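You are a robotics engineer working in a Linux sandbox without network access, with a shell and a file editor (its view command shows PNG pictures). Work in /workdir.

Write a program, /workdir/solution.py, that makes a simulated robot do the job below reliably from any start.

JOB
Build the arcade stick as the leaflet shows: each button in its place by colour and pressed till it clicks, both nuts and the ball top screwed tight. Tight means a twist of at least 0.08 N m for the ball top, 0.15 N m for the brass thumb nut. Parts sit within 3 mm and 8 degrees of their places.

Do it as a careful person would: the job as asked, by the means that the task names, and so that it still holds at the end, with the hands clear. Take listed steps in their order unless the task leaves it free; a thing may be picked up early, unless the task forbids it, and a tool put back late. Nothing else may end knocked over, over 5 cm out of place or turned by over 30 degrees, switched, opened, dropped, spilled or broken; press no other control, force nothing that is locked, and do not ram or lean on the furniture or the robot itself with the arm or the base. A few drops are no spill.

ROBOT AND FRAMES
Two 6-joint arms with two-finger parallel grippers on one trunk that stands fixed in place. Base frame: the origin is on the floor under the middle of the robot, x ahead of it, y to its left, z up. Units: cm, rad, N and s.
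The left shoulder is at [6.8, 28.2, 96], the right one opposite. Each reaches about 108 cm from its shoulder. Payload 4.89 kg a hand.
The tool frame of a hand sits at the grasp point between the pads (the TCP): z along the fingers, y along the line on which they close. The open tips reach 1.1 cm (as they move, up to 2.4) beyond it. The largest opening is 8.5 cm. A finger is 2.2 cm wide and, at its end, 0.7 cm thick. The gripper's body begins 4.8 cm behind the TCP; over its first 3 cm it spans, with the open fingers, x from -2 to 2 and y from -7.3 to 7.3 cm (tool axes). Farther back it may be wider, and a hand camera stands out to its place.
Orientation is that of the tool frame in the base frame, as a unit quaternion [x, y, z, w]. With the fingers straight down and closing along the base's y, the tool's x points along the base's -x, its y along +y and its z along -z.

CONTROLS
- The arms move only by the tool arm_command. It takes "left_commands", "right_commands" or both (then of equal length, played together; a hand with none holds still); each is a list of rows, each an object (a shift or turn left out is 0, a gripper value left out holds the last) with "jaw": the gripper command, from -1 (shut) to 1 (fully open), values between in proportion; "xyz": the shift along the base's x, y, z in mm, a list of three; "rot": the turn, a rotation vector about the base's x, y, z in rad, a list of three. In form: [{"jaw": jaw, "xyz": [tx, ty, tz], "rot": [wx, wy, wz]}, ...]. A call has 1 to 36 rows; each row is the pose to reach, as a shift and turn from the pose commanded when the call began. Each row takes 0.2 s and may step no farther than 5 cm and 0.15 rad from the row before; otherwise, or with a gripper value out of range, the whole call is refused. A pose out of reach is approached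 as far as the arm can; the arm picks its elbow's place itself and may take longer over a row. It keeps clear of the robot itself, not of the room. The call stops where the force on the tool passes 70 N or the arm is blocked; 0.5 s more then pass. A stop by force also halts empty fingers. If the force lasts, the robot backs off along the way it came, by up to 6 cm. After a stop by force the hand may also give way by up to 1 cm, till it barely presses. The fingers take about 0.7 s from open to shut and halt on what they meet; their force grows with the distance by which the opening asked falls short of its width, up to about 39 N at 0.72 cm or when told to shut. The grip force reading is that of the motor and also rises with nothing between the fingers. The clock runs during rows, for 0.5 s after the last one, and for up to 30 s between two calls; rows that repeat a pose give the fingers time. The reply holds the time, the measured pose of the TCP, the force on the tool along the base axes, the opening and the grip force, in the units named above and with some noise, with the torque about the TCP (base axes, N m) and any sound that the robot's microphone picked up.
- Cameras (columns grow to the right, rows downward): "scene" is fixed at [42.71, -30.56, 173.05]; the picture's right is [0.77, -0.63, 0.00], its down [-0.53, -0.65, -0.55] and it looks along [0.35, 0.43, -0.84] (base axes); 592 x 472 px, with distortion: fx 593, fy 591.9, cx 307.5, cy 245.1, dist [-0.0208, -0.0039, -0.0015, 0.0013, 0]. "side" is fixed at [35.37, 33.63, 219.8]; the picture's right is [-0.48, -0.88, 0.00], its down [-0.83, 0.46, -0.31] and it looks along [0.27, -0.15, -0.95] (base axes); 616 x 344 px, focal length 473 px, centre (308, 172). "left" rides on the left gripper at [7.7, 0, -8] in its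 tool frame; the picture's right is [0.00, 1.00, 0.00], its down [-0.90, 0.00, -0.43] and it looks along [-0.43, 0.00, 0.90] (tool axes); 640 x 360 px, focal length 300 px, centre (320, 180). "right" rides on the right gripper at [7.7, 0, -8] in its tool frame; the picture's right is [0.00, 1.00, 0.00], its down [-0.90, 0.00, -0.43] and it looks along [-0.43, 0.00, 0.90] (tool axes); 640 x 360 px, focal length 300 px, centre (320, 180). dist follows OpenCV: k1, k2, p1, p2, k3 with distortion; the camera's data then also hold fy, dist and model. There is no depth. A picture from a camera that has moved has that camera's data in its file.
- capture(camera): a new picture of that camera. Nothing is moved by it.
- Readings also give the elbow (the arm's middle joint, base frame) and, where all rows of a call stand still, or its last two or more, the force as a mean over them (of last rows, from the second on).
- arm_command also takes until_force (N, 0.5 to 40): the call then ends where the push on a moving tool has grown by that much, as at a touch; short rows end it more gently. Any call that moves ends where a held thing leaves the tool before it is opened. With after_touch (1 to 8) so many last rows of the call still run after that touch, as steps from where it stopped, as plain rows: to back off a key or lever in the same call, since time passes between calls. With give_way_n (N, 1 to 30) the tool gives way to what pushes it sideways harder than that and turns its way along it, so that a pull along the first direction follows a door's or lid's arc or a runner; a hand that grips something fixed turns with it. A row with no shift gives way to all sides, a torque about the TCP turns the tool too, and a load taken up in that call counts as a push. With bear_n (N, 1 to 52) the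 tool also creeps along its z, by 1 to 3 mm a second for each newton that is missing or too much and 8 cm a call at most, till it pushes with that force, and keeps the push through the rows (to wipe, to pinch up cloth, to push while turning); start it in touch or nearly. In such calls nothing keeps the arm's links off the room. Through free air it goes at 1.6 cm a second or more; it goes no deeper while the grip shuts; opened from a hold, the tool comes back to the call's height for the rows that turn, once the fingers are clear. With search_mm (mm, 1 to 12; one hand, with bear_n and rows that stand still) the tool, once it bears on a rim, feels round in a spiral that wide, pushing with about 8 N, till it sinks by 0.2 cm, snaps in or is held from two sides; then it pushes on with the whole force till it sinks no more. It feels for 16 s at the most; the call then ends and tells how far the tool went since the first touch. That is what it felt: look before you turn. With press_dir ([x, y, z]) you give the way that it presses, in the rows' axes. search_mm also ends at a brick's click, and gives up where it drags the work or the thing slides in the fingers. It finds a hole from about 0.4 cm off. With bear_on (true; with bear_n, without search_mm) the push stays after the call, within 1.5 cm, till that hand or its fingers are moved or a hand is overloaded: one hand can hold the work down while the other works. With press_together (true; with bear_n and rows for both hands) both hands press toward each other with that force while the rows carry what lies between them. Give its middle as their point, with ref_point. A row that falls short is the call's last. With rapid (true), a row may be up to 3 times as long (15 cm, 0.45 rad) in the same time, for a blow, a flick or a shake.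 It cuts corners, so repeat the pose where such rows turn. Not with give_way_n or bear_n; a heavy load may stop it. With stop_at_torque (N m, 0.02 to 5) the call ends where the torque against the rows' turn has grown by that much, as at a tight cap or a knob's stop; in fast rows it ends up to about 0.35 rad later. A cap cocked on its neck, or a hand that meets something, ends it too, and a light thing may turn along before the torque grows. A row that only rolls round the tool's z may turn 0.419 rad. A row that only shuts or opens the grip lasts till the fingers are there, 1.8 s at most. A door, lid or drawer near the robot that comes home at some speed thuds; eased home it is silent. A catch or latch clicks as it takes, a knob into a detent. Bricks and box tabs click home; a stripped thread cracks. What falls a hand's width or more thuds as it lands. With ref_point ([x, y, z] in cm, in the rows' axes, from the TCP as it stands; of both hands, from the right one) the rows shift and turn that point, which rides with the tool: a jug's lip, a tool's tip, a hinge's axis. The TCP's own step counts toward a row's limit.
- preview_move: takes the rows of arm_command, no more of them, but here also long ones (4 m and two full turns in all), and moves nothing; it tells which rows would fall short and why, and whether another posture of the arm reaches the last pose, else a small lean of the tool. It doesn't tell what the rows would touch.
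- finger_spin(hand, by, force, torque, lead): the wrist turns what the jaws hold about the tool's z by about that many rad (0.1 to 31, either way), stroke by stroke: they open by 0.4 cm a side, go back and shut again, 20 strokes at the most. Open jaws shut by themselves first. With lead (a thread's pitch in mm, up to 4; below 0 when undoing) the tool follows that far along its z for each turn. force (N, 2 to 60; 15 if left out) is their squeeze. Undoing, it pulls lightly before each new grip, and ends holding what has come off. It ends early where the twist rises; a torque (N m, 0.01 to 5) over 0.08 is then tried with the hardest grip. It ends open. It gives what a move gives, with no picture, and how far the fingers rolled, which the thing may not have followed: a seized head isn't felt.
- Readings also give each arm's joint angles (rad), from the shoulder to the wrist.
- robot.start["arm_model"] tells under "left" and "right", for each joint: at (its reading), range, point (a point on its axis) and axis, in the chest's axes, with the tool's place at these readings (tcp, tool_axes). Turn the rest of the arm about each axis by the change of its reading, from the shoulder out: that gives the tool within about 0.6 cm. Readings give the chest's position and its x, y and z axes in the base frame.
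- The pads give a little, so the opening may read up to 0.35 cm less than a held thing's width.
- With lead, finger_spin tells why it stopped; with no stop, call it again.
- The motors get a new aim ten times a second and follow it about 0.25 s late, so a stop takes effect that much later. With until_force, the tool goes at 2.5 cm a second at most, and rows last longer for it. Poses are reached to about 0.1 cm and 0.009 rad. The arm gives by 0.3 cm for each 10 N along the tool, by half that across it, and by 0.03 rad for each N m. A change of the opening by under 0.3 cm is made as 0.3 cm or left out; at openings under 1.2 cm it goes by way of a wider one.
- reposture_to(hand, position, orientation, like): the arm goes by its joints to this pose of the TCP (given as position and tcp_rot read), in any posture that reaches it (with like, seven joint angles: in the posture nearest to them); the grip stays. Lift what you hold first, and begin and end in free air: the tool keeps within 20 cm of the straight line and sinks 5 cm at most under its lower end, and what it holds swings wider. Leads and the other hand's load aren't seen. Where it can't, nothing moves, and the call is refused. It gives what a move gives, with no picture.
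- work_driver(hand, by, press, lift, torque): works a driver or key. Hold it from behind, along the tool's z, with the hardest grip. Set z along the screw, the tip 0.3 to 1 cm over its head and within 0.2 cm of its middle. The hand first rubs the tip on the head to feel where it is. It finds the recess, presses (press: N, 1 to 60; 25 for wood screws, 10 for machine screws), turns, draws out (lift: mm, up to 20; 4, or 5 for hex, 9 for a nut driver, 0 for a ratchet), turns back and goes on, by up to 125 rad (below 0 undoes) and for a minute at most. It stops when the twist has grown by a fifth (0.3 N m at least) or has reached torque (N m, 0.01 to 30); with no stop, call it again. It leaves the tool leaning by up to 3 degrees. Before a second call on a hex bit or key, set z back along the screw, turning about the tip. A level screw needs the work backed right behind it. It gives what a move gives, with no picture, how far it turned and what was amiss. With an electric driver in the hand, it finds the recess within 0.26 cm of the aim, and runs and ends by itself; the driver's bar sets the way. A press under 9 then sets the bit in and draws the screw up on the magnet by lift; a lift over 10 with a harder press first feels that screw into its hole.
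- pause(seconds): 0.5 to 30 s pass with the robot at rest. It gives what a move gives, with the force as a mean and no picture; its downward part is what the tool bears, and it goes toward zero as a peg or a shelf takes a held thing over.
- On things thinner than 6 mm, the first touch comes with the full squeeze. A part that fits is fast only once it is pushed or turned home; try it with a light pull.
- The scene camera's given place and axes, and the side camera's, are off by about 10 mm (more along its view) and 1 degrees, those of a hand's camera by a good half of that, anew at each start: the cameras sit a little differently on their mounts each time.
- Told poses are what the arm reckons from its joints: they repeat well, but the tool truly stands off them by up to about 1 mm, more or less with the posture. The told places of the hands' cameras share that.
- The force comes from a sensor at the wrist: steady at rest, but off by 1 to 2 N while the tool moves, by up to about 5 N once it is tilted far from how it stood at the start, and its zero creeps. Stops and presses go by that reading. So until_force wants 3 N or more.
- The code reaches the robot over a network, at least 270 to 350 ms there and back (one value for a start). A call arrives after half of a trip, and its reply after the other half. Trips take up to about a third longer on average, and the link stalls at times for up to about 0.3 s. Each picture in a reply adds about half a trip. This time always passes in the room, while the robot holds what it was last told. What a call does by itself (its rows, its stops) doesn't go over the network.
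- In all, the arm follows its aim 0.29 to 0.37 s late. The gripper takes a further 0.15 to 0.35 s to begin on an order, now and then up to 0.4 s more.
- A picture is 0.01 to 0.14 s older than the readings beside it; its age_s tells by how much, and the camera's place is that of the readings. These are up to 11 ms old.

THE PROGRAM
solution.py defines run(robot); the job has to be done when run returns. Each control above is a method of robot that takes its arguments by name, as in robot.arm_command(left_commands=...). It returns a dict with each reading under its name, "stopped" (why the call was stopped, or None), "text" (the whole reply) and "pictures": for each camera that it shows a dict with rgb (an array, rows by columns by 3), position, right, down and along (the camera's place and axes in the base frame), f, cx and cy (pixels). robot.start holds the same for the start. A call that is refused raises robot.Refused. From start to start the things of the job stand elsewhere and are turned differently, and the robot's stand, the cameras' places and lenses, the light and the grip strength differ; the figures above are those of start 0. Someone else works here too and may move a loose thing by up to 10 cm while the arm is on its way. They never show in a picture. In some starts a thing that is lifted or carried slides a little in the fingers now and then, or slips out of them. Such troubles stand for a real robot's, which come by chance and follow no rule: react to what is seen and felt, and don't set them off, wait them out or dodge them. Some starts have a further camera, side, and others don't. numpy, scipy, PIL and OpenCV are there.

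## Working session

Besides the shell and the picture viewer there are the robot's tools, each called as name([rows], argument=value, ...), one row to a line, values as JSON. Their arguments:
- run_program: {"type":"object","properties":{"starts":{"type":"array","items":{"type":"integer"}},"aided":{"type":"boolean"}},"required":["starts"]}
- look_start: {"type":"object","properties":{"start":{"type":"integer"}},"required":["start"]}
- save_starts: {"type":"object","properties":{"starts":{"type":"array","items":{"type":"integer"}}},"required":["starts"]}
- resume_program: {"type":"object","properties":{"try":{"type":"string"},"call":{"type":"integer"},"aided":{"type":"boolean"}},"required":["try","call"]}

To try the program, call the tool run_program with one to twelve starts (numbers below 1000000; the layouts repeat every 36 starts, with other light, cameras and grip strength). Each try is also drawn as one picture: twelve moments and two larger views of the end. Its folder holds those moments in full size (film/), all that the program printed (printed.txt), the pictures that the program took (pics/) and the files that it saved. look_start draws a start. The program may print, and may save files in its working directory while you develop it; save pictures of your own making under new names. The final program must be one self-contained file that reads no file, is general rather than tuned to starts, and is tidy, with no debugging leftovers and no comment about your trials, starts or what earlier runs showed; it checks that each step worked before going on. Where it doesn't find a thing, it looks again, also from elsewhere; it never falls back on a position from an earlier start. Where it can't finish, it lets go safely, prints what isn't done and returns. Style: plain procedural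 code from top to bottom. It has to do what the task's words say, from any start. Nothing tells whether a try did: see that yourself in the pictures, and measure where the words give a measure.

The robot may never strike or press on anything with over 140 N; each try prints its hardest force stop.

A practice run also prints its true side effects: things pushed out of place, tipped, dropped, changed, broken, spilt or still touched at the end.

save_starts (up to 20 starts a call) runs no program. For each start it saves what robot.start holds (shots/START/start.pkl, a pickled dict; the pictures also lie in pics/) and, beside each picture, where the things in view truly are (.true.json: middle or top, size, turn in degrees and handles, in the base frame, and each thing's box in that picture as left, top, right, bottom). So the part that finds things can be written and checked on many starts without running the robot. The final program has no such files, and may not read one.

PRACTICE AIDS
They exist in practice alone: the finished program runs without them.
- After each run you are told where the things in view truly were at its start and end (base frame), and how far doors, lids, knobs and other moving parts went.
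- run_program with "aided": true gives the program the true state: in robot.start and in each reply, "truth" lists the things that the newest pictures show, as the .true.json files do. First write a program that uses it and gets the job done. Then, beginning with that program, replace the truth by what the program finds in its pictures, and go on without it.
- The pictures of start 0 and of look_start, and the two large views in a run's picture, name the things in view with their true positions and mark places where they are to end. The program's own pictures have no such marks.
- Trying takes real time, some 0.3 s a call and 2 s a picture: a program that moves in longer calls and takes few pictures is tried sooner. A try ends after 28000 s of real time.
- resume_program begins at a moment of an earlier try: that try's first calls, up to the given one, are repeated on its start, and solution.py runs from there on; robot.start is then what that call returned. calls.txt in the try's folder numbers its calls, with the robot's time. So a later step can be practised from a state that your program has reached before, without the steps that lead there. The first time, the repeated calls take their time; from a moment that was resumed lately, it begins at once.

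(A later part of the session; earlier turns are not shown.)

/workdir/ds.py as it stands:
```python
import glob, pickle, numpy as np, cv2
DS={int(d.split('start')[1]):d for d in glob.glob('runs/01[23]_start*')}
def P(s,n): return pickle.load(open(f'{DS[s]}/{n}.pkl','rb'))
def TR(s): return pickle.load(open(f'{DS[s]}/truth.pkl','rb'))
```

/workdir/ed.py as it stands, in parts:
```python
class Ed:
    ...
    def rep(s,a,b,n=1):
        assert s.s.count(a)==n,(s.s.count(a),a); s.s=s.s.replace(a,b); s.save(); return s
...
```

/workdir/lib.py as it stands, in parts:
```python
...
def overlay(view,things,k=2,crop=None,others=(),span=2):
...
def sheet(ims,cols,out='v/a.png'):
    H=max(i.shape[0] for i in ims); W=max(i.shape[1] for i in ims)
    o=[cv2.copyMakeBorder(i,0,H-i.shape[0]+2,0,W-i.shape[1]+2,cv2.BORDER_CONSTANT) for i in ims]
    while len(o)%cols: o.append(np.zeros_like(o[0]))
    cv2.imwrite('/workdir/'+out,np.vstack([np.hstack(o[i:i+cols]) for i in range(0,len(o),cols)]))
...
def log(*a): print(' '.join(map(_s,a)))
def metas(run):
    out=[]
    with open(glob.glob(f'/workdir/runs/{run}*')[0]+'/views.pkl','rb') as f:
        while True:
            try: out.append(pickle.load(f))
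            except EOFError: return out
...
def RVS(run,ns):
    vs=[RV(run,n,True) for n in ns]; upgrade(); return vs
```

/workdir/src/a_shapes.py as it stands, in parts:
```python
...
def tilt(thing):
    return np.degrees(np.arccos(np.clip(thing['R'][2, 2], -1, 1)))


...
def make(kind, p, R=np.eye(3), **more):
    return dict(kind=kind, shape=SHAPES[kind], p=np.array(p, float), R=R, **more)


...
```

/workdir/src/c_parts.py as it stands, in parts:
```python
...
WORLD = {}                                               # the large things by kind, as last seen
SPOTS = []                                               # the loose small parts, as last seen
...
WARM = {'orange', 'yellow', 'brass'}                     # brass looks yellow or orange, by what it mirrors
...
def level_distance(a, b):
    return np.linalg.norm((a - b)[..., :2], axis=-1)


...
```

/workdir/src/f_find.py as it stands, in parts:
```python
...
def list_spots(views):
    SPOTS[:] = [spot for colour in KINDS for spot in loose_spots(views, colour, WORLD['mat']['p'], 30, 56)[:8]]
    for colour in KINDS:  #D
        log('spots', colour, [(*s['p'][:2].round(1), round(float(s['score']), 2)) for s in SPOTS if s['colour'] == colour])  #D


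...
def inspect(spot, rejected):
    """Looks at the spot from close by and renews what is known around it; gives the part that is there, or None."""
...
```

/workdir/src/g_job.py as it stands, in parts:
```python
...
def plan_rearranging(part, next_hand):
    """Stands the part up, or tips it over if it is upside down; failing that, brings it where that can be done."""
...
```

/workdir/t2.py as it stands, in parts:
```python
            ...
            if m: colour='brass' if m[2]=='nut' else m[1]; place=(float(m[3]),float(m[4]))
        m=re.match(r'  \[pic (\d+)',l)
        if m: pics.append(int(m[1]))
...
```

```bash
cd /workdir && cat src/g_job.py; cat dbg.py; cat lg2.sh
```

```text
# ---------------------------------------------------------------- taking and setting parts

# Heights of a part's origin over the case (lever, panel) or the panel: where it first meets its place,
# how far the hand takes it, and where it ends.
SEATS = {'lever': (-0.1, -1.27, -1.27), 'panel': (1.8, 0.4, 0.4), 'nut': (2.1, 1.58, 1.1), 'button': (1.5, 0.8, -0.7),
         'small button': (1.5, 0.8, -0.7), 'sleeve': (5.75, 0.8, 0.5), 'washer': (3.75, 0.7, 0.1), 'ball': (5.41, 5.1, 4.6)}
ON_SHAFT = ('sleeve', 'washer', 'ball')
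THREADS = {'nut': (0.08, 0.2), 'ball': (0.1, 0.12)}      # pitch in cm, and the twist at which to stop


def lower(hand, p, step, force=5.0):
    """Goes down to p, or till it touches; gives how much higher than p the hand has stopped."""
    move(hand, p, step=step, until_force=force)
    check_hold(hand)
    return pose(hand)[0][2] - p[2]


def in_world(hand):
    p, R = pose(hand)
    return dict(HELD[hand], p=p + R @ HELD[hand]['p'], R=R @ HELD[hand]['R'])


def grip(plan):
    """Grips the planned part, after a last look from above it; gives how far to lift it to be clear."""
    hand, part, p, R = plan['hand'], plan['part'], plan['pick_p'], plan['pick_R']
    kind, width = part['kind'], plan['width']
    above = max(3.0, part['p'][2] + reach_along(part, UP) + 1.2 - pad_corners(p, R, width)[:, 2].min())
    log('take', hand, kind, 'lean', plan['lean'], 'cost', plan['cost'], 'roll', np.degrees(roll_of(hand, p, R)))  #D
    travel(hand, p + above * (UP if kind in ROUND else -R[:, 2]), R, plan['opening'])
    view = look(hand)
    others = [thing for thing in large_things() if thing is not part]
    seen = fit(part, [view], [0.2, 0.2, 0.05, 1e-4, 1e-4, 0.02], (7, 5, 3, 2), others)
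    log('  hover', seen['p'] - part['p'], seen['support'], 'colour' in part and colour_match(seen, [view]))  #D
    if seen['support'] < 0.2 or level_distance(seen['p'], part['p']) > 0.35:
        raise Setback(f'the {kind} is not where it was')
    p = p + seen['p'] - part['p']
    MISSED.append((p, R))
    if lower(hand, p, 0.4) > 0.25:
        raise Setback(f'the fingers met something beside the {kind}')
    if kind == 'washer' and part['p'][2] < ground(part['p']) + 0.4:
        # Lying flat, it is caught only by finger tips that slide on what it lies on.
        lower(hand, p - 0.35 * UP, 0.05, 3.0)
    set_jaw(hand, 0)
    log('  width', opening_of(hand), 'landing', pose(hand)[0] - p)  #D
    if not (1.0 if 'rough' in plan else width - 0.4) < opening_of(hand) < width + 0.25:
        raise Setback(f'the {kind} is not between the pads')
    MISSED.pop()
    p, R = pose(hand)
    HELD[hand] = dict(part, p=(seen['p'] - p) @ R, R=R.T @ seen['R'], width=opening_of(hand), opening=plan['opening'])
    HELD[hand]['p'][1] = (part['p'] - plan['point']) @ R[:, 1]
    STATE['taken from'] = p, R
    drop_spots(lambda spot: spot is part)
    WORLD.pop(kind, None)
    return above


def take(plan):
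    rise(plan['hand'], grip(plan))


def measure_held(hand, view):
    """Renews where the held part sits between the pads, as it may have slid."""
    p, R = view['tool_p'], view['tool_R']
    close = dict(view, at=(view['at'] - p) @ R, axes=R.T @ view['axes'], tool_p=np.zeros(3), tool_R=np.eye(3))
    held = HELD[hand]
    seen = fit(held, [close], [0.1, 0.03, 0.1, 0.01, 0.04, 0.01])
    downward = [-UP @ tool * [1, 0, 1] for tool in (R, STATE['taken from'][1])]
    guesses = [dict(held, p=held['p'] + way * far) for way in downward for far in np.arange(0.25, 1.8, 0.15)]
    slid = best_fit(guesses, [close], [0.07, 0.03, 0.07, 0.02, 0.12, 0.02])
    for s in seen, slid:  #D
        if s is seen or slid['support'] > seen['support'] + 0.05: log('  in hand' if s is seen else '  SLID?', s['p'] - held['p'], np.degrees(Rotation.from_matrix(s['R'] @ held['R'].T).as_rotvec()), s['support'])  #D
    if slid['support'] > seen['support'] + 0.12:
        seen = slid
    moved = np.linalg.norm(seen['p'] - held['p']) > 0.17 or angle_between(seen['R'], held['R']) > 0.05
    if seen['support'] > 0.35 and (moved or held['kind'] == 'panel'):
        log('  ADOPTED')  #D
        HELD[hand] = seen


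def let_go(hand):
    """Opens the fingers a little and draws them up past what they held."""
    set_jaw(hand, HELD.pop(hand)['opening'] if hand in HELD else opening_of(hand) + 0.9)
    rise(hand, 3.5)


def place_of(kind, place, height):
    """The point at that height over a part's place. The studs belong to the case, the shaft to the lever unit."""
    if kind in ('lever', 'panel'):
        return to_world(WORLD['case'], [*place, height])
    point = WORLD['lever']['p'] if kind in ON_SHAFT else to_world(WORLD['case' if kind == 'nut' else 'panel'], [*place, 0])
    return np.r_[point[:2], WORLD['panel']['p'][2] + height]


def insert(plan, place):
    """Carries the held part over its place on the base, and lowers it there as far as the hand is to take it."""
    hand = plan['hand']
    kind = HELD[hand]['kind']
    meets, taken_to, _ = SEATS[kind]
    base = WORLD['panel' if kind in ROUND else 'case']
    R = plan['set_R']
    over = (4.5 if kind == 'panel' else meets) + 1.8
    for attempt in range(3):
        travel(hand, place_of(kind, place, over) - R @ HELD[hand]['p'], R)
        view = look(hand)
        measure_held(hand, view)
        if kind != 'panel':
            others = [thing for thing in ASSEMBLY if thing is not base] + [in_world(hand)]
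            seen = fit(base, [view], [0.2, 0.2, 0.001, 1e-4, 1e-4, 0.01], (5, 3, 2, 2), others)
            log('  base', seen['p'] - base['p'], yaw_of(seen) - yaw_of(base), seen['support'])  #D
            if seen['support'] < 0.4:
                raise Setback(f"the {base['kind']} is not where it was")
            follow(base, seen)
        lies = R @ HELD[hand]['R']
        if kind in ROUND:
            R = swing(lies[:, 2], UP) @ R
        else:
            quarter = np.round(bearing((base['R'].T @ lies)[:, 0]) / (np.pi / 2)) * np.pi / 2
            R = base['R'] @ spin(quarter) @ HELD[hand]['R'].T
        p = place_of(kind, place, taken_to) - R @ HELD[hand]['p']
        move(hand, p + (meets - taken_to + 0.5) * UP, R, step=0.8)
        log('  aim miss', pose(hand)[0] - AIM[hand][0], np.degrees(Rotation.from_matrix(pose(hand)[1] @ R.T).as_rotvec()))  #D
        allowed = 0.45 * (meets - taken_to)
        short = lower(hand, p - 0.1 * UP, 0.1 if meets - taken_to < 2 else 0.2, 4.0) - 0.1
        log('  short', short, pose(hand)[0] - p)  #D
        if short > allowed and 'button' in kind:
            short = lower(hand, p - 0.1 * UP, 0.1, 10.0) - 0.1
            log('  firmer', short)  #D
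        if short > allowed:
            command(hand, [AIM[hand]] * 3, bear_n=8, search_mm=4, press_dir=[0, 0, -1])
            check_hold(hand)
            strayed = pose(hand)[0] - p
            short = strayed[2]
            log('  searched', short, strayed)  #D
            if kind == 'ball' and np.linalg.norm(strayed[:2]) > 0.2:
                # The lever leans along with the search, so it is stood up again.
                move(hand, p + short * UP + 0.15 * unit(strayed * [1, 1, 0]))
        if short < allowed:
            return
        rise(hand, 2.0)
    raise Setback(f'the {kind} did not go into its place')


def free_places(near, next_hand):
    """Clear places on the mat that suit the next hand, the best first."""
    grid = level_grid(WORLD['mat']['p'], 24, 48, 1.0).reshape(-1, 3)
    grid = grid[on_mat(grid, 10 if near['kind'] == 'ball' else 3.5) & (ground(grid) < MAT + 0.1)]
    room = np.min([gap(thing, grid + rise * UP) for thing in obstacles() if thing is not near for rise in (0.9, 2.4)], axis=0)
    room -= 4.0 * (near['kind'] == 'lever')
    merit = (np.minimum(room, 6.5) - 0.03 * level_distance(grid, near['p']) - 0.4 * np.maximum(distance_out(next_hand, grid) - 83, 0)
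             - 0.4 * np.maximum(distance_out(nearer_hand(near['p']), grid) - 83, 0) - 20 * (room < 3))
    places = []
    for _ in range(3):
        places.append(grid[merit.argmax()])
        merit[level_distance(grid, places[-1]) < 5] = -100
    return places


def nest():
    """Where the ball top's middle is when it rests between four mounted buttons."""
    return to_world(WORLD['panel'], [*np.mean(UPPER_ROW[1:3] + LOWER_ROW[1:3], axis=0), 1.8])


def plan_rearranging(part, next_hand):
    """Stands the part up, or tips it over if it is upside down; failing that, brings it where that can be done."""
    slope = tilt(part)
    places = free_places(part, next_hand)
    rests = lambda R: [place + reach_along(dict(part, R=R), -UP) * UP for place in places]
    ways = []
    if slope < 105:
        ways.append((usual_grip(part), 0.0, rests(np.eye(3)), 0))
    if part['kind'] == 'ball':
        turns = {max(slope - 92, 0), max(slope - 102, 0), max(slope - 125, 0)}
        turns |= {0} if level_distance(part['p'], nest()) > 1 else set()
        ways += [(level_grips(part)[0], np.radians(by), [nest()], 3) for by in sorted(turns, reverse=True)]
    elif part['kind'] == 'lever':
        ways.append((usual_grip(part), np.pi / 2, rests(turn([0, np.pi / 2, 0])), 5))
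    else:
        if slope >= 105:
            ways.append((usual_grip(part), np.radians(slope - 84), rests(turn([0, np.radians(slope - 84), 0])), 0))
        ways += [(hold, 0.0, rests(part['R']), 5) for hold in level_grips(part)]
    if part['kind'] in ROUND:
        ways += [(hold, 0.0, rests(part['R'])[:1], 25 * hold['rough']) for hold in rough_grips(part)]
    plans = []
    for hold, goal_tilt, goals, penalty in ways:
        if min((plan['cost'] for plan in plans), default=NEVER) > penalty + 5 * np.radians(max(slope - 96, 0)):
            for goal in goals:
                for hand in (hand for hand in SIDE if MOUNT[hand].any()):
                    plan = plan_move(hand, part, hold, goal, goal_tilt)
                    plans.append(dict(plan, cost=plan['cost'] + penalty + (hand != nearer_hand(part['p']))))
    return cheapest(plans)


def rearrange(part, next_hand):
    """Sets a part that lies badly, or too far off, on a clear place and more nearly upright."""
    kind = part['kind']
    plan = plan_rearranging(part, next_hand)
    if plan['cost'] >= NEVER:
        part['rank'] = -3
        drop_spots(lambda spot: spot['kind'] == 'spot' and spot['score'] < 0.5)
        raise Setback(f'the {kind} can not be reached')
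    hand, R, goal = plan['hand'], plan['set_R'], plan['goal']
    log('rearrange', kind, round(tilt(part)), goal)  #D
    take(plan)
    travel(hand, plan['set_p'] + 3 * UP, R)
    measure_held(hand, look(hand))
    p = goal - R @ HELD[hand]['p']
    move(hand, p + 0.9 * UP)
    short = lower(hand, p - 0.1 * UP, 0.1, 3.5)
    log('  set down', short - 0.1)  #D
    if short > 0.75:
        SPOTS.append(make('spot', goal, colour=None, score=1.0))
        raise Setback('the place was not clear')
    placed = in_world(hand)
    let_go(hand)
    if kind == 'lever':
        WORLD[kind] = placed
    else:
        SPOTS.append(dict(placed, rank=1))


def plan_mounting(part, goal):
    """The left hand mounts the part, unless the right one can do so much more easily."""
    options = dict(sweep=3 * (part['kind'] in THREADS), past=['lever'] * (part['kind'] in ON_SHAFT))
    plan = plan_move('left', part, usual_grip(part), goal, **options)
    return plan if plan['cost'] < 3.5 else cheapest([plan, plan_move('right', part, usual_grip(part), goal, **options)])


def fetch(colour, place):
    """Brings a part of that colour upright into the hand that is to mount it; gives the plan."""
    kind = KINDS[colour]
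    goal = place_of(kind, place, SEATS[kind][2 if kind in THREADS else 1])
    for moves in range(7):
        part = locate(colour)
        plan = plan_mounting(part, goal) if tilt(part) < 7 else dict(cost=NEVER)
        if plan['cost'] < (NEVER if moves else 6):
            take(plan)
            return plan
        rearrange(part, min(SIDE, key=lambda hand: distance_out(hand, goal) - 3 * SIDE[hand]))
    raise Setback(f'the {colour} {kind} could not be stood upright')


def screw(plan):
    """Turns the held part clockwise about the upright through it, stroke by stroke, till it is tight."""
    hand = plan['hand']
    part = in_world(hand)
    held = HELD.pop(hand)
    kind = held['kind']
    pitch, twist = THREADS[kind]
    p0, R0 = pose(hand)
    blocked = plan['spin_costs'] > plan['spin_costs'][0] + 2.5
    ahead, back = (np.clip(np.argmax(np.r_[side[1:], True]), 3, 6) for side in (blocked, np.roll(blocked[::-1], 1)))
    first, last = ahead * SPINS[1], -back * SPINS[1]
    log('  screw', ahead, back)  #D

    def arc(start, end, turned, feed, step):
        angles = np.linspace(start, end, int(abs(end - start) / step) + 2)[1:]
        return [(part['p'] + spin(a) @ (p0 - part['p']) - (0.05 + pitch * (turned + feed * (start - a)) / (2 * np.pi)) * UP,
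                 spin(a) @ R0) for a in angles]

    def regrip(start, turned):
        back = arc(start, first, turned, 0, 0.33)
        command(hand, [AIM[hand]] + back + back[-1:] * 3, {0: plan['opening'], len(back) + 3: 0.0}, rapid=True)
        if not -0.4 < opening_of(hand) - plan['width'] < 0.25:
            raise Setback(f'the {kind} is no longer between the pads')

    angle = turned = 0.0
    while turned < 55:
        free = command(hand, arc(angle, last, turned, 1, 0.14), stop_at_torque=twist)
        middle = (angle + last) / 2
        reached = middle + wrap(bearing((pose(hand)[1] @ R0.T)[:, 0]) - middle)
        turned += angle - reached
        log('  stroke', round(turned, 2), free, STATE['reply'][hand + '_ft_force'], STATE['reply'][hand + '_ft_torque'], opening_of(hand), (pose(hand)[0] - p0)[2])  #D
        regrip(reached, turned)
        angle = first
        if free:
            continue

        # A stop is only a hint: the twist itself is raised in small steps and read at rest.
        at_rest = STATE['reply'][hand + '_ft_torque'][2]
        for _ in range(10):
            command(hand, arc(angle, angle - 0.035, turned, 0, 0.1))
            angle -= 0.035
            log('  twist', round(first - angle, 3), STATE['reply'][hand + '_ft_torque'][2], at_rest)  #D
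            if STATE['reply'][hand + '_ft_torque'][2] - at_rest > twist:
                return
    if move(hand, AIM[hand][0] + 1.5 * UP, step=0.1, until_force=4):
        HELD[hand] = held
    raise Setback(f'the {kind} does not get tight')


def press(hand, part, R):
    """Presses the button home with the shut finger tips; tells whether it clicked."""
    lowest = np.array([-1.1 * np.sign(R[2, 0]) * (abs(R[2, 0]) > 0.03), 0, tip_reach(0)])
    p = part['p'] + 1.55 * UP - R @ lowest
    travel(hand, p + 3.0 * UP, R, 0.0)
    short = lower(hand, p - 0.2 * UP, 0.3)
    clicked = 'snap' in STATE['reply']['text']
    for force in (25, 38, 52):
        if clicked:
            break
        command(hand, [AIM[hand]] * 6, bear_n=force, press_dir=[0, 0, -1])
        clicked = 'snap' in STATE['reply']['text']
        log('  press', force, 'touch', short - 0.2, pose(hand)[0] - p, clicked)  #D
        if pose(hand)[0][2] < p[2] - 0.55:
            break
    rise(hand, 4.0)
    return clicked


def seen_at(colour, place):
    """The part as pictures show it at, or a little over, its place; None if it isn't there."""
    kind = KINDS[colour]
    point = place_of(kind, place, SEATS[kind][2])
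    views = views_of(nearer_hand(point), point, 2, 19.0, 0.6)
    guesses = [small_part(colour, point + over * UP) for over in (0.0, 0.4)]
    seen = best_fit(guesses, views, [0.15, 0.15, 0.2, 1e-4, 1e-4, 1e-4], others=ASSEMBLY)
    share = colour_match(dict(standing_out(seen), colour='dark' if kind in ('sleeve', 'washer') else colour), views, 0.0)
    log('  seen', seen['p'] - point, seen['support'], share)  #D
    if share < 0.55 or level_distance(seen['p'], point) > 0.45:
        return None
    if kind == 'sleeve':
        WORLD['lever']['p'] = WORLD['lever']['p'] + [0.5, 0.5, 0] * (seen['p'] - point)
    return seen


# ---------------------------------------------------------------- the steps of the leaflet

def plan_large(thing, goal):
    """The lever unit fits any of four ways round. The panel fits one way, and is held through two of its holes."""
    yaw, hold = bearing(WORLD['case']['R'][:, 0]), usual_grip(thing)
    if thing['kind'] == 'lever':
        return plan_move('left', thing, hold, goal, 0.0, yaw + hold['spins'])
    plans = []
    for off_middle, web in enumerate(np.mean([UPPER_ROW, LOWER_ROW], axis=0)[:3]):
        for depth in (2.0, 1.0):
            for way in (0, np.pi):
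                hold.update(point=to_world(thing, [*web, -0.2]), depth=depth, spins=[way])
                plan = plan_move('left', thing, hold, goal, 0.0, [yaw + way], past=['lever'])
                plans.append(dict(plan, cost=plan['cost'] + 2 * off_middle + 3 * (2 - depth)))
    return cheapest(plans)


def mount_large(kind, place):
    """Sets the lever unit into its socket, or the panel onto the studs."""
    for _ in range(4):
        thing, case = examine(kind), examine('case')
        plan = plan_large(thing, place_of(kind, place, SEATS[kind][1]))
        if plan['cost'] < NEVER:
            break
        if kind == 'lever':
            rearrange(thing, 'left')
    else:
        raise Setback(f'the {kind} can not be reached')
    take(plan)
    insert(plan, place)
    WORLD[kind] = placed = in_world('left')
    placed['R'] = spin(bearing(placed['R'][:, 0]))
    let_go('left')
    views = views_of('left', placed['p'], 2, 23.0)
    placed.update(fit(placed, views, [0.3, 0.3, 0.3, 1e-4, 1e-4, 0.03], others=ASSEMBLY))
    follow(case, fit(case, views, [0.3, 0.3, 0.01, 1e-4, 1e-4, 0.02], others=[placed]) if kind == 'lever' else case)
    miss = placed['p'] - place_of(kind, place, SEATS[kind][2])
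    log('placed', kind, miss, yaw_of(placed) - yaw_of(case), placed['support'])  #D
    if placed['support'] < 0.4 or abs(miss[2]) > 0.25 or np.linalg.norm(miss) > (0.3 if kind == 'lever' else 1.0):
        raise Setback(f'the {kind} does not sit in its place')
    if kind == 'panel' and np.linalg.norm(miss[:2]) > 0.12:
        follow(case, dict(case, p=case['p'] + miss * [1, 1, 0], R=placed['R']))
    ASSEMBLY.append(placed)


def mount_small(colour, place, attempt):
    """Fetches a small part and sets it, then screws it tight or presses it home if it is of such a kind."""
    kind = KINDS[colour]
    seat = lambda: make(kind, place_of(kind, place, SEATS[kind][2]), colour=colour)
    there = attempt and examine('panel') and seen_at(colour, place)
    if there:
        drop_spots(lambda spot: level_distance(spot['p'], there['p']) < 2)
        plan = plan_mounting(there, there['p'])
        if plan['cost'] >= NEVER:
            raise Setback(f'the {kind} can not be reached')
        if kind in THREADS:
            grip(dict(plan, pick_p=plan['set_p'], pick_R=plan['set_R']))
    else:
        plan = fetch(colour, place)
        insert(plan, place)
    hand = plan['hand']
    if kind in THREADS:
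        screw(plan)
    if kind in THREADS or not there:
        let_go(hand)
    if 'button' not in kind or not press(hand, seat(), plan['set_R']):
        seen = seen_at(colour, place)
        if seen is None or abs(seen['p'][2] - seat()['p'][2]) > 0.25:
            suspect(colour, seat()['p'])
            raise Setback(f'the {kind} is not seen down in its place')
    ASSEMBLY.append(seat())


def look_again(attempt):
    calibrate('right')
    search_bench()


def recover():
    """Frees the working hand after a setback; what it still holds goes back where it was taken."""
    hand = STATE['working']
    if hand is None:
        return
    AIM[hand] = pose(hand)
    if hand not in HELD:
        let_go(hand)
        return
    p, R = STATE['taken from']
    if opening_of(hand) > 0.45 * HELD[hand]['width']:
        rise(hand, 2.0)
        travel(hand, p + 3 * UP, R)
        lower(hand, p, 0.2)
        part = in_world(hand)
        let_go(hand)
    else:
        # It has fallen out a little way back from where the hand came to a stop.
        part, source = in_world(hand), p + R @ HELD.pop(hand)['p']
        back = (source - part['p']) * [1, 1, 0]
        part['p'] = np.r_[(part['p'] + unit(back) * min(np.linalg.norm(back), 4.0))[:2], source[2]]
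        rise(hand, 3.0)
    if part['kind'] in ROUND:
        suspect(part['colour'], part['p'])
    else:
        WORLD[part['kind']] = part


def steps():
    listed = [('finding the case, the panel and the lever unit', map_bench),
              ('the lever unit', lambda attempt: mount_large('lever', SHAFT)),
              ('the panel', lambda attempt: mount_large('panel', (0.0, 0.0))),
              ('finding the small parts', look_again)]
    small = [*zip(['brass'] * 2, STUDS), *zip(['white'] * 2, SMALL_HOLES),
             *zip(['teal', 'orange', 'yellow', 'purple'], UPPER_ROW), *zip(['purple', 'yellow', 'teal', 'orange'], LOWER_ROW),
             ('black', SHAFT), ('grey', SHAFT), ('red', SHAFT)]
    return listed + [(f'the {colour} {KINDS[colour]} at {place}', partial(mount_small, colour, place)) for colour, place in small]


def run(robot):
    STATE.update(robot=robot, reply=robot.start, working='right')
    AIM.update({hand: pose(hand) for hand in SIDE})
    waiting = steps()
    failures = 0
    waiting = begin_debug(robot, waiting)  #D
    while waiting and failures < 8:
        name, step = waiting[0]
        mark_step(name, len(waiting), failures)  #D
        try:
            step(failures)
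            waiting, failures = waiting[1:], 0
        except Exception as trouble:
            log(not isinstance(trouble, Setback) and __import__('traceback').format_exc())  #D
            print(f'Trouble with {name}: {trouble}.')
            log('TROUBLE', trouble)  #D
            failures += 1
            try:
                recover()
            except (Setback, robot.Refused) as trouble:
                print(f'While letting go: {trouble}.')
    park(STATE['working'])
    print('Not done: ' + '; '.join(name for name, _ in waiting) if waiting else 'The arcade stick is built.')

import pickle, time, base64, zlib
np.set_printoptions(precision=2, suppress=True, linewidth=250, legacy='1.25')
DBG = dict(calls=0, pics=0, t0=time.time(), last=None)
def yaw_of(t): return round(float(np.degrees(bearing(t['R'][:, 0]))), 2)
def _s(x):
    if isinstance(x, (float, np.floating)): return f'{x:.2f}'
    if isinstance(x, (tuple, list)): return '(' + ' '.join(map(_s, x)) + ')'
    return str(x)
def log(*a):
    if 'robot' in STATE:
        with open('log.txt', 'a') as f: f.write(' '.join(map(_s, a)) + '\n')
def logcall(hand, poses, opening, options):
    DBG['calls'] += 1
    r = STATE['reply']; p, R = pose(hand)
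    extra = [l for l in r['text'].split('\n') if l and not l.startswith(('left_', 'right_', 'chest', 'time', 'left joints', 'right joints'))]
    with open('moves.txt', 'a') as f:
        f.write(' '.join(map(_s, [DBG['calls'], r['time'], hand, len(poses), opening, options, p, 'miss', p - poses[-1][0], np.degrees(Rotation.from_matrix(R @ poses[-1][1].T).as_rotvec()), 'F', r[hand + '_ft_force'], 'w', r[hand + '_gripper_width'], r['stopped'], extra])) + '\n')
    if extra and not options: log('  !', DBG['calls'], extra)
    elif any('heard' in l and 'snap' not in l for l in extra): log('  !', DBG['calls'], extra)
def logpic(hand, picture):
    DBG['calls'] += 1; DBG['pics'] += 1
    meta = dict({k: v for k, v in picture.items() if k != 'rgb'}, hand=hand, pose=pose(hand), opening=opening_of(hand), call=DBG['calls'], n=DBG['pics'], state=_state())
    with open('views.pkl', 'ab') as f: pickle.dump(meta, f)
    log('  [pic %d call %d]' % (DBG['pics'], DBG['calls']))
def _state():
    def lean(t): return t
    class P(pickle.Pickler):
        def persistent_id(self, o):
            for k, v in SHAPES.items():
                if o is v: return k
    import io
    b = io.BytesIO(); P(b).dump(dict(WORLD=WORLD, SPOTS=SPOTS, ASSEMBLY=ASSEMBLY, MOUNT=MOUNT, AIM=AIM, HELD=HELD, STATE={k: v for k, v in STATE.items() if k not in ('robot', 'reply', 'first views')}))
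    return b.getvalue()
def load_state(b):
    import io
    class U(pickle.Unpickler):
        def persistent_load(self, k): return SHAPES[k]
    s = U(io.BytesIO(b)).load()
    for k in ('WORLD', 'MOUNT', 'AIM', 'HELD'): globals()[k].clear(); globals()[k].update(s[k])
    SPOTS[:] = s['SPOTS']; ASSEMBLY[:] = s['ASSEMBLY']; STATE.update(s['STATE'])
def mark_step(name, left, failures):
    left = len(steps()) - [w[0] for w in steps()].index(name)
    log('==', name, 'left', left, 'try', failures, 'call', DBG['calls'], 't', STATE['reply']['time'], 'real', round(time.time() - DBG['t0']))
    if not failures: pickle.dump(dict(state=_state(), calls=DBG['calls'], left=left), open('step%02d.pkl' % left, 'wb'))
def begin_debug(robot, waiting):
    n = len(waiting)
    if RESUME:
        r = pickle.loads(base64.b64decode(RESUME)); load_state(r['state']); DBG['calls'] = r['calls']; waiting = waiting[n - r['left']:]
    return [w for w in waiting if not any(k in w[0] for k in SKIP)][:STEPS]
#!/bin/bash
# lg2.sh rundir [from-line] [width]: one line per step
grep -v -E "^spots|^  level|leaflet|^mat|^mount|^large|^False|aim miss|examined case|stroke|twist|identify|${4:-^xxx}" runs/$1/log.txt | tr -d '\n' | sed 's/  \[pic \([0-9]*\) call [0-9]*\]/ p\1/g; s/==/\n==/g; s/ left [0-9]* try/ try/g; s/  */ /g' | sed -n "${2:-3},\$p" | cut -c1-${3:-700}; echo
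```

```bash
cd /workdir && ls runs | tail -22; for d in runs/023*; do awk '/^==/{k=$3" "$4" "$5} /  seen/{print k, $0}' $d/log.txt; done | sed 's/ at.*seen/ seen/' | awk '{k=$1" "$2; s=$(NF-1); h=$NF; n[k]++; if(!(k in a)||s<a[k])a[k]=s; if(!(k in b)||h<b[k])b[k]=h; if(s>c[k])c[k]=s; if(h>d[k])d[k]=h} END{for(k in n) print k, n[k], a[k], c[k], b[k], d[k]}'
```

```text
022_start1
022_start18
022_start3
022_start9
023_start110
023_start114
023_start115
023_start118
023_start120
023_start121
023_start123
023_start124
023_start125
023_start127
023_start134
023_start140
024_start20
024_start23
024_start24
024_start28
024_start30
024_start31
grey washer 12 0.78 0.88 0.96 0.99
yellow button 1 0.24 0.24 0.00 
purple button 1 0.23 0.23 0.00 
yellow nut 26 0.15 0.86 0.00 0.90
teal button 3 0.18 0.25 0.00 
black sleeve 12 0.69 0.78 0.77 0.94
red ball 15 0.16 0.81 0.00 0.88
orange button 3 0.19 0.21 0.00 
```

```bash
cd /workdir && for d in runs/023* runs/022* runs/021* runs/019*; do awk '/^==/{k=$3" "$4" "$5} /  seen/{print k, $(NF-1), $NF}' $d/log.txt; done | grep -E "ball|nut" | awk '{print $1,$2,$(NF-1),$NF}' | sort -k1,2 -k3n | awk '{printf "%s/%s %s:%s  ", substr($1,1,1),substr($2,1,3),$3,$4}'; echo; cat ed.py
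```

```text
r/bal 0.16:0.00  r/bal 0.21:0.01  r/bal 0.22:0.00  r/bal 0.23:0.00  r/bal 0.24:0.00  r/bal 0.26:0.00  r/bal 0.26:0.00  r/bal 0.70:0.89  r/bal 0.72:0.80  r/bal 0.73:0.65  r/bal 0.76:0.88  r/bal 0.77:0.87  r/bal 0.78:0.87  r/bal 0.79:0.71  r/bal 0.79:0.87  r/bal 0.79:0.88  r/bal 0.80:0.75  r/bal 0.80:0.86  r/bal 0.80:0.87  r/bal 0.81:0.80  r/bal 0.81:0.82  r/bal 0.81:0.86  r/bal 0.83:0.87  r/bal 0.84:0.87  r/bal 0.84:0.87  r/bal 0.85:0.89  r/bal 0.85:0.90  r/bal 0.86:0.89  y/nut 0.06:0.00  y/nut 0.06:0.00  y/nut 0.06:0.00  y/nut 0.06:0.00  y/nut 0.07:0.00  y/nut 0.15:0.00  y/nut 0.17:0.20  y/nut 0.72:0.78  y/nut 0.74:0.74  y/nut 0.74:0.84  y/nut 0.75:0.83  y/nut 0.75:0.84  y/nut 0.75:0.85  y/nut 0.76:0.80  y/nut 0.77:0.76  y/nut 0.77:0.83  y/nut 0.78:0.64  y/nut 0.78:0.72  y/nut 0.78:0.81  y/nut 0.79:0.81  y/nut 0.79:0.86  y/nut 0.79:0.87  y/nut 0.79:0.90  y/nut 0.80:0.70  y/nut 0.81:0.75  y/nut 0.81:0.79  y/nut 0.81:0.83  y/nut 0.81:0.83  y/nut 0.81:0.83  y/nut 0.81:0.83  y/nut 0.82:0.69  y/nut 0.82:0.74  y/nut 0.82:0.76  y/nut 0.82:0.76  y/nut 0.82:0.77  y/nut 0.82:0.78  y/nut 0.82:0.80  y/nut 0.82:0.87  y/nut 0.82:0.92  y/nut 0.83:0.59  y/nut 0.83:0.78  y/nut 0.83:0.78  y/nut 0.83:0.78  y/nut 0.83:0.79  y/nut 0.83:0.84  y/nut 0.84:0.76  y/nut 0.84:0.80  y/nut 0.84:0.81  y/nut 0.84:0.89  y/nut 0.85:0.78  y/nut 0.86:0.78  y/nut 0.87:0.71  
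class Ed:
    def __init__(s,f): s.f='/workdir/src/'+[x for x in __import__('os').listdir('/workdir/src') if x.startswith(f)][0]; s.s=open(s.f).read()
    def rep(s,a,b,n=1):
        assert s.s.count(a)==n,(s.s.count(a),a); s.s=s.s.replace(a,b); s.save(); return s
    def sub(s,a,b,new):
        i=s.s.index(a); j=s.s.index(b,i); s.s=s.s[:i]+new+s.s[j:]; s.save(); return s
    def save(s): open(s.f,'w').write(s.s)
```

```bash
cd /workdir && python3 - <<'E'
from ed import Ed
Ed('g').rep("if share < 0.55 or level_distance(seen['p'], point) > 0.45:","if seen['support'] < max(0.33, 0.85 - share) or level_distance(seen['p'], point) > 0.45:")
E
grep -n -E "pic|inspected|==" runs/024_start31/log.txt | sed -n 30,75p; cat t1.py | head -30
```

```text
60:  [pic 27 call 65]
65:  [pic 28 call 71]
66:  [pic 29 call 73]
68:== finding the small parts left 16 try 0 call 73 t 166.70 real 261
69:  [pic 30 call 76]
70:  [pic 31 call 79]
71:  [pic 32 call 82]
72:  [pic 33 call 84]
73:  [pic 34 call 86]
75:  [pic 35 call 88]
76:  [pic 36 call 90]
77:  [pic 37 call 92]
78:  [pic 38 call 95]
79:  [pic 39 call 97]
80:  [pic 40 call 99]
81:  [pic 41 call 101]
82:  [pic 42 call 103]
92:== the yellow nut at (-13.1, -7.0) left 15 try 0 call 103 t 245.70 real 352
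93:  [pic 43 call 105]
94:  [pic 44 call 107]
97:inspected yellow [57.65  4.25 77.1 ] (nut [57.6   4.22 76.64] 0 1.33 0.06)
99:  [pic 45 call 109]
105:== the yellow nut at (-13.1, -7.0) left 15 try 1 call 114 t 275.50 real 394
106:  [pic 46 call 116]
107:  [pic 47 call 118]
109:  [pic 48 call 120]
110:  [pic 49 call 122]
112:  [pic 50 call 124]
113:  [pic 51 call 126]
114:inspected yellow [72.4  29.68 82.33] None
115:  [pic 52 call 128]
116:  [pic 53 call 131]
118:inspected yellow [82.15 -7.5  77.1 ] (button [81.89 -7.3  77.05] 0 1.27 0.05)
119:  [pic 54 call 133]
120:  [pic 55 call 135]
124:inspected yellow [68.15 21.93 77.1 ] (nut [67.98 22.11 76.67] 0 1.31 0.03)
126:  [pic 56 call 137]
129:  [pic 57 call 142]
150:  [pic 58 call 176]
151:  [pic 59 call 178]
153:== the yellow nut at (13.1, 7.0) left 14 try 0 call 178 t 480.10 real 934
154:  [pic 60 call 180]
155:  [pic 61 call 182]
157:inspected yellow [88.65  2.   77.1 ] (button [88.5   2.11 77.07] 0 1.21 0.03)
158:  [pic 62 call 184]
159:  [pic 63 call 186]
from lib import *
ims=[]
def go(run,ns,colour,p,reach=6):
    vs=[RV(run,n,True) for n in ns]
    WORLD['stand']['shape']=SHAPES['stand']
    for m in ASSEMBLY:
        if m['kind']=='nut': m['colour']='brass'
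    if run=='024_start31': ASSEMBLY[:]=[m for m in ASSEMBLY if m['kind']!='small button']
    t=time.time(); bs=blobs(vs,colour,np.array(p),reach,reach); print([(b['p'],round(float(b['score']),2)) for b in bs])
    for b in bs[:2]:
        part=identify(b,vs,True)
        print(run,ns,part['p'],round(tilt(part)),'sup %.2f merit %.2f hover %.2f'%(part['support'],part['merit'],hover(part)),'%.1fs'%(time.time()-t))
        for v in vs[:2]: ims.append(lab(overlay(v,[part],3,(part['p'],45)),f'{run[-2:]} {ns} {part["merit"]:.2f}'))
    if colour=='white': ims.extend(cv2.cvtColor(cv2.resize((255*tints(v)['white'][::-1,::-1]).astype(np.uint8),(270,152)),cv2.COLOR_GRAY2BGR) for v in vs[:2])
go('024_start28',(56,57),'brass',[53.4,17.5,78.1],3)
go('024_start31',(75,76),'white',[86.5,14,82.7])
go('024_start31',(108,109),'white',[86.5,12,82.7])
go('024_start31',(81,82),'white',[86.5,18,82.7])
go('024_start31',(73,74),'white',[84.5,24,82.7])
go('024_start20',(77,78),'white',[90.8,13.3,82.8])
go('024_start23',(75,76),'white',[77.5,13.6,82.7])
sheet(ims,6)
```

```bash
cd /workdir && cat > t3.py <<'E'
from lib import *
import re, sys
run=sys.argv[1]; lo,hi=int(sys.argv[2]),int(sys.argv[3])
L=open(glob.glob(f'runs/{run}*')[0]+'/log.txt').read().split('\n')
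pics=[]
for l in L:
    m=re.match(r'  \[pic (\d+)',l)
    if m: pics.append(int(m.group(1)))
    if l.startswith('inspected') and lo<=pics[-1]<=hi:
        colour=l.split()[1]; p=np.array(l[l.index('[')+1:l.index(']')].split(),float)
        ns=pics[-3:] if colour=='red' else pics[-2:]
        vs=RVS(run,ns)
        if colour=='yellow' and 'nut' in l: colour='brass'
        SPOTS[:]=[s for s in SPOTS if level_distance(s['p'],p)>6]
        for s in SPOTS:
            if s['kind']=='nut': s['colour']='brass'
        views_of=lambda *a,**k: vs
        _log=log; log=lambda *a:None
        t=time.time(); part=inspect(make('spot',p,colour=colour,score=1),[]); log=_log
        print(ns,l[10:].replace('  ',' '),'=>',part and (part['kind'],part['p'].round(2).tolist(),round(tilt(part)),round(float(part['merit']),2)),[(s['colour'],round(float(s['merit']),2)) for s in SPOTS if s is not part and 'merit' in s and level_distance(s['p'],p)<6],'%.0fs'%(time.time()-t),flush=True)
E
(python3 t3.py 024_start31 0 130 > /tmp/a.txt 2>&1 &) ; python3 t3.py 024_start20 0 160 2>&1 | cut -c1-230; sleep 20; cut -c1-230 /tmp/a.txt
```

```text
Traceback (most recent call last):
  File "/workdir/t3.py", line 19, in <module>
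    t=time.time(); part=inspect(make('spot',p,colour=colour,score=1),[]); log=_log
                        ~~~~~~~^^^^^^^^^^^^^^^^^^^^^^^^^^^^^^^^^^^^^^^^^
  File "/workdir/src/f_find.py", line 243, in inspect
    views = views_of(nearer_hand(spot['p']), spot['p'], 3 if spot['colour'] == 'red' or spot.get('rank') == 2 else 2)
  File "/workdir/src/e_move.py", line 149, in views_of
    travel(hand, p[i], R[i], 8.5)
    ~~~~~~^^^^^^^^^^^^^^^^^^^^^^^
  File "/workdir/src/e_move.py", line 120, in travel
    arrived = command(hand, route(hand, end, opening), {0: opening})
                            ~~~~~^^^^^^^^^^^^^^^^^^^^
  File "/workdir/src/e_move.py", line 88, in route
    probed = np.vstack([probes(opening), probes(opening_of(hand))])
                                                ~~~~~~~~~~^^^^^^
  File "/workdir/src/e_move.py", line 21, in opening_of
    return STATE['reply'][hand + '_gripper_width']
           ~~~~~^^^^^^^^^
KeyError: 'reply'
Traceback (most recent call last):
  File "/workdir/t3.py", line 19, in <module>
    t=time.time(); part=inspect(make('spot',p,colour=colour,score=1),[]); log=_log
                        ~~~~~~~^^^^^^^^^^^^^^^^^^^^^^^^^^^^^^^^^^^^^^^^^
  File "/workdir/src/f_find.py", line 243, in inspect
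    views = views_of(nearer_hand(spot['p']), spot['p'], 3 if spot['colour'] == 'red' or spot.get('rank') == 2 else 2)
  File "/workdir/src/e_move.py", line 149, in views_of
    travel(hand, p[i], R[i], 8.5)
    ~~~~~~^^^^^^^^^^^^^^^^^^^^^^^
  File "/workdir/src/e_move.py", line 120, in travel
    arrived = command(hand, route(hand, end, opening), {0: opening})
                            ~~~~~^^^^^^^^^^^^^^^^^^^^
  File "/workdir/src/e_move.py", line 88, in route
    probed = np.vstack([probes(opening), probes(opening_of(hand))])
                                                ~~~~~~~~~~^^^^^^
  File "/workdir/src/e_move.py", line 21, in opening_of
    return STATE['reply'][hand + '_gripper_width']
           ~~~~~^^^^^^^^^
KeyError: 'reply'
```

```bash
cd /workdir && sed -i 's/views_of=lambda/lib.views_of=lambda/; s/_log=log; log=lambda \*a:None/lib.log=lambda *a:None/; s/; log=_log//; s/^import re, sys/import re, sys, lib/' t3.py
(python3 t3.py 024_start31 0 130 > /tmp/a.txt 2>&1 &) ; python3 t3.py 024_start20 0 160 2>&1 | cut -c1-230; sleep 20; cut -c1-230 /tmp/a.txt
```

```text
[43, 44] yellow [94.6 -0.75 77.1 ] (button [94.39 -0.45 77.16] 0 1.21 0.06) => ('button', [94.39, -0.45, 77.16], 0, 1.24) [] 2s
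[45, 46] yellow [63.85 7.  77.1 ] (nut [63.64 6.9 76.71] 0 1.28 0.00) => ('nut', [63.64, 6.9, 76.71], 0, 1.31) [] 2s
[52, 53] yellow [77.39 29.58 77.1 ] (nut [73.74 26.18 76.68] 65 1.04 0.01) => ('nut', [73.74, 26.18, 76.68], 65, 1.32) [] 2s
[56, 57] yellow [68.67 47.  76.67] (nut [68.73 46.94 76.75] 0 1.16 0.05) => ('nut', [68.73, 46.94, 76.75], 0, 1.17) [] 4s
[62, 63] yellow [89.1 -9.5 77.1] (button [88.8 -9.32 77.14] 0 1.25 0.03) => ('button', [88.8, -9.32, 77.14], 0, 1.28) [('purple', 1.11)] 2s
[64, 65] yellow [70.6 13.25 78.1 ] (nut [70.25 13.41 77.71] 0 1.22 0.01) => ('nut', [70.25, 13.41, 77.71], 0, 1.27) [('red', 1.24)] 1s
[70, 71] white [87.1 -0.75 77.8 ] (small button [86.94 -0.55 77.16] 0 0.94 0.06) => ('small button', [86.94, -0.55, 77.16], 0, 0.95) [] 4s
[77, 78] white [90.82 13.32 82.81] None => None [] 0s
[79, 80] white [ 94.6 -14.  77.8] (small button [ 94.44 -14.02 77.14] 0 1.06 0.04) => ('small button', [94.44, -14.02, 77.14], 0, 1.08) [] 4s
[83, 84] white [61.1 21.5 77.2] None => None [] 0s
[85, 86] white [106.35 43.5  77.2 ] None => None [] 0s
[87, 88] white [106.35 28.75 77.2 ] None => None [] 0s
[102, 103] white [79.85 -4.25 77.8 ] (small button [79.99 -4.29 76.94] 83 0.95 0.02) => ('small button', [79.99, -4.3, 76.94], 83, 0.97) [('orange', 1.19), ('purple', 0.96)] 5s
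[106, 107] white [70.61 -9.97 76.91] (small button [70.47 -9.92 76.95] 84 0.98 0.05) => ('small button', [70.47, -9.92, 76.95], 84, 1.0) [] 4s
[110, 111] white [ 70.61 -10.  77.26] (small button [70.69 -9.97 77.14] 0 0.90 0.04) => ('small button', [70.69, -9.97, 77.14], 0, 0.92) [] 3s
[114, 115] teal [ 98.35 -22.5  77.1 ] (button [ 98.16 -22.51 77.13] 0 1.22 0.03) => ('button', [98.16, -22.51, 77.13], 0, 1.23) [] 1s
[118, 119] orange [79.46 -0.58 77.15] (button [79.49 -0.57 77.14] 0 1.12 0.03) => ('button', [79.5, -0.57, 77.14], 0, 1.12) [] 5s
[122, 123] yellow [94.6 -0.5 77.1] (button [94.46 -0.41 77.12] 0 1.25 0.02) => ('button', [94.46, -0.41, 77.12], 0, 1.28) [] 1s
[126, 127] purple [81.89 -7.5 77.13] (button [81.88 -7.5 77.16] 0 1.02 0.06) => ('button', [81.88, -7.5, 77.16], 0, 1.03) [] 4s
[130, 131] purple [ 87.1 -14.25 77.1 ] (button [ 86.96 -14.03 77.08] 0 1.06 0.03) => ('button', [86.96, -14.03, 77.08], 0, 1.06) [('yellow', 1.24)] 6s
[134, 135] yellow [88.87 -9.32 77.12] (button [88.85 -9.29 77.11] 0 1.27 0.00) => ('button', [88.85, -9.29, 77.11], 0, 1.3) [] 1s
[138, 139] teal [ 87.1 -21.  77.1] (button [ 86.96 -20.84 77.1 ] 0 1.17 0.01) => ('button', [86.96, -20.84, 77.1], 0, 1.19) [] 4s
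[142, 143] orange [102.85 -5.  76.5 ] (button [102.73 -5.02 76.82] 17 1.20 0.02) => ('button', [102.73, -5.02, 76.82], 17, 1.17) [] 8s
[146, 147] orange [70.64 -8.99 77.11] (button [70.6 -9.15 77.16] 0 1.19 0.05) => ('button', [70.6, -9.15, 77.16], 0, 1.19) [] 5s
[150, 151] black [63.35 40.25 77.6 ] (sleeve [63.28 40.08 77.71] 0 1.14 0.01) => ('sleeve', [63.28, 40.08, 77.71], 0, 1.15) [] 5s
[157, 158] black [82.29 29.67 82.78] None => ('sleeve', [75.53, 29.29, 76.2], 91, 0.88) [] 3s
[159, 160] black [75.53 29.29 76.21] (sleeve [75.55 29.33 76.2 ] 90 1.03 0.00) => ('sleeve', [75.55, 29.33, 76.2], 90, 0.99) [] 6s
[43, 44] yellow [57.65 4.25 77.1 ] (nut [57.6  4.22 76.64] 0 1.33 0.06) => ('nut', [57.6, 4.22, 76.64], 0, 1.37) [] 2s
[50, 51] yellow [72.4 29.68 82.33] None => None [] 1s
[52, 53] yellow [82.15 -7.5 77.1 ] (button [81.89 -7.3 77.05] 0 1.27 0.05) => ('button', [81.89, -7.3, 77.05], 0, 1.29) [] 1s
[54, 55] yellow [68.15 21.93 77.1 ] (nut [67.98 22.11 76.67] 0 1.31 0.03) => ('nut', [67.98, 22.11, 76.67], 0, 1.39) [('grey', 1.22)] 2s
[60, 61] yellow [88.65 2.  77.1 ] (button [88.5  2.11 77.07] 0 1.21 0.03) => ('button', [88.5, 2.11, 77.07], 0, 1.23) [] 1s
[62, 63] yellow [63.15 13.5 78.1 ] (nut [63.19 13.5 77.65] 0 1.31 0.05) => ('nut', [63.19, 13.5, 77.65], 0, 1.35) [('red', 1.27)] 1s
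[68, 69] white [ 89.65 -12.5  77.8 ] (small button [ 89.55 -12.49 77.11] 0 1.03 0.01) => ('small button', [89.55, -12.49, 77.11], 0, 1.05) [('orange', 1.18)] 4s
[75, 76] white [87.19 13.29 82.67] None => ('small button', [86.44, 13.24, 82.02], 55, 1.0) [] 4s
[77, 78] white [79.15 1.25 77.8 ] (small button [78.92 1.34 77.07] 0 1.06 0.04) => ('small button', [78.92, 1.34, 77.07], 0, 1.06) [('orange', 1.33)] 7s
[83, 84] white [98.15 8.  77.2 ] None => None [] 0s
[85, 86] white [98.15 14.75 77.2 ] None => None [] 0s
[87, 88] white [98.65 -6.75 77.2 ] None => None [] 7s
[89, 90] white [98.65 -0.5 77.2 ] None => None [] 0s
[104, 105] white [98.4 -6.5 77.2] None => None [] 7s
```

```bash
cd /workdir && cat > t4.py <<'E'
from lib import *
import lib
for run in ('024_start20','024_start23','024_start28','024_start31'):
    L=open(f'runs/{run}/log.txt').read()
    import re
    i=L.index('== the yellow nut'); n=int(re.findall(r'\[pic (\d+)',L[:i])[-1])
    vs=RVS(run,range(n-7,n+1))
    list_spots.__globals__['log']=lambda *a:None
    list_spots(vs)
    print(run)
    for c in ('brass','yellow','orange'): print('  ',c,[(*s['p'][:2].round(0).tolist(), round(float(s['score']), 2)) for s in SPOTS if s['colour']==c])
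E
python3 t4.py
```

```text
024_start20
   brass [(95.0, -1.0, 0.87), (64.0, 7.0, 0.86), (80.0, -1.0, 0.8), (70.0, 13.0, 0.71), (89.0, -10.0, 0.69), (103.0, -5.0, 0.64), (77.0, 73.0, 0.29), (95.0, 69.0, 0.25)]
   yellow [(95.0, -1.0, 0.92), (89.0, -10.0, 0.79), (64.0, 7.0, 0.75), (71.0, 13.0, 0.48)]
   orange [(80.0, -1.0, 0.84), (103.0, -5.0, 0.74), (63.0, 74.0, 0.26), (69.0, 14.0, 0.26), (95.0, 69.0, 0.25), (77.0, 73.0, 0.24)]
024_start23
   brass [(64.0, -1.0, 0.86), (66.0, -8.0, 0.83), (53.0, 6.0, 0.78), (54.0, 13.0, 0.78), (77.0, 3.0, 0.77), (80.0, -9.0, 0.56), (49.0, 73.0, 0.25), (63.0, 73.0, 0.22)]
   yellow [(66.0, -8.0, 0.9), (77.0, 3.0, 0.88), (53.0, 6.0, 0.57), (54.0, 13.0, 0.49)]
   orange [(64.0, -0.0, 0.88), (80.0, -9.0, 0.63), (49.0, 74.0, 0.3), (53.0, 7.0, 0.24), (54.0, 13.0, 0.22), (63.0, 73.0, 0.21)]
024_start28
   brass [(50.0, 8.0, 0.83), (64.0, -1.0, 0.8), (77.0, -9.0, 0.77), (54.0, 12.0, 0.75), (83.0, -0.0, 0.66), (86.0, -6.0, 0.62), (88.0, 72.0, 0.24), (54.0, 20.0, 0.2)]
   yellow [(76.0, -9.0, 0.85), (84.0, -1.0, 0.75), (50.0, 8.0, 0.66), (54.0, 12.0, 0.46)]
   orange [(64.0, -1.0, 0.84), (86.0, -6.0, 0.7), (49.0, 76.0, 0.28), (87.0, 71.0, 0.24), (49.0, -27.0, 0.23), (49.0, 73.0, 0.23), (54.0, 13.0, 0.22), (79.0, 71.0, 0.2)]
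024_start31
   brass [(58.0, 4.0, 0.83), (75.0, -1.0, 0.79), (82.0, -8.0, 0.73), (89.0, 2.0, 0.65), (63.0, 13.0, 0.63), (89.0, -8.0, 0.5), (82.0, 76.0, 0.24), (72.0, 73.0, 0.23)]
   yellow [(82.0, -8.0, 0.81), (89.0, 2.0, 0.76), (58.0, 4.0, 0.72), (63.0, 13.0, 0.41)]
   orange [(74.0, -1.0, 0.84), (89.0, -8.0, 0.58), (82.0, 76.0, 0.28), (58.0, 74.0, 0.25), (73.0, 73.0, 0.21)]
```

```bash
cd /workdir && python3 - <<'E'
from ed import Ed
Ed('f').rep('''def locate(colour):''','''def promise(spot):
    """Known parts are tried first; a warm patch that suits another kind of part better is tried late."""
    rivals = [other['score'] for other in SPOTS if {other['colour'], spot['colour']} <= WARM
              and level_distance(other['p'], spot['p']) < 1.5]
    return spot['score'] + (spot['kind'] != 'spot') + spot.get('rank', 0) - 0.45 * (max(rivals, default=0) > spot['score'])


def locate(colour):''').rep("max(spots, key=lambda spot: spot['score'] + (spot['kind'] != 'spot') + spot.get('rank', 0))","max(spots, key=promise)")
E
cat > t5.py <<'E'
from lib import *
import lib
vs=RVS('024_start20',(159,160))
p=np.array([75.53,29.29,76.21])
lib.views_of=lambda *a,**k: vs
part=inspect(make('spot',p,colour='black',score=1),[])
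print(part['p'],part['R'][:,2],(part['p']-WORLD['case']['p'])@WORLD['case']['R'], part['R'][:,2]@WORLD['case']['R'])
t=time.time(); plan=plan_rearranging(part,'left'); print(time.time()-t)
print({k:v for k,v in plan.items() if k not in('part','spin_costs','spins')})
sheet([overlay(v,[part],3,(part['p'],80)) for v in vs],2)
E
python3 t5.py
```

```text
  identify black [76.03 30.04 77.2 ] ((90 0.99) (90 0.99) (90 0.89))
  identify black [74.78 28.04 77.2 ] ((90 0.99) (90 0.99) (90 0.89))
  identify grey [75.53 29.04 76.8 ] ((0 0.15))
[75.55 29.33 76.2 ] [0.44 0.9  0.  ] [ -9.35 -10.95  -4.7 ] [-0.9   0.44  0.  ]
2.0129051208496094
{'point': array([75.55, 29.33, 76.2 ]), 'width': 4.297424297736627, 'depth': 0.6, 'frame': array([[1., 0., 0.],
       [0., 1., 0.],
       [0., 0., 1.]]), 'rough': 1.0, 'cost': 34.33684489131582, 'hand': 'left', 'opening': 5.197424297736627, 'goal': array([71.6, 38. , 76.2]), 'pick_p': array([75.07, 29.33, 78.16]), 'pick_R': array([[-0.95,  0.  ,  0.31],
       [ 0.  ,  1.  ,  0.  ],
       [-0.31,  0.  , -0.95]]), 'set_p': array([71.13, 37.87, 78.16]), 'set_R': array([[-0.92, -0.26,  0.3 ],
       [-0.25,  0.97,  0.08],
       [-0.31,  0.  , -0.95]]), 'lean': array([ 18.  , -18.  ,  89.95])}
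```

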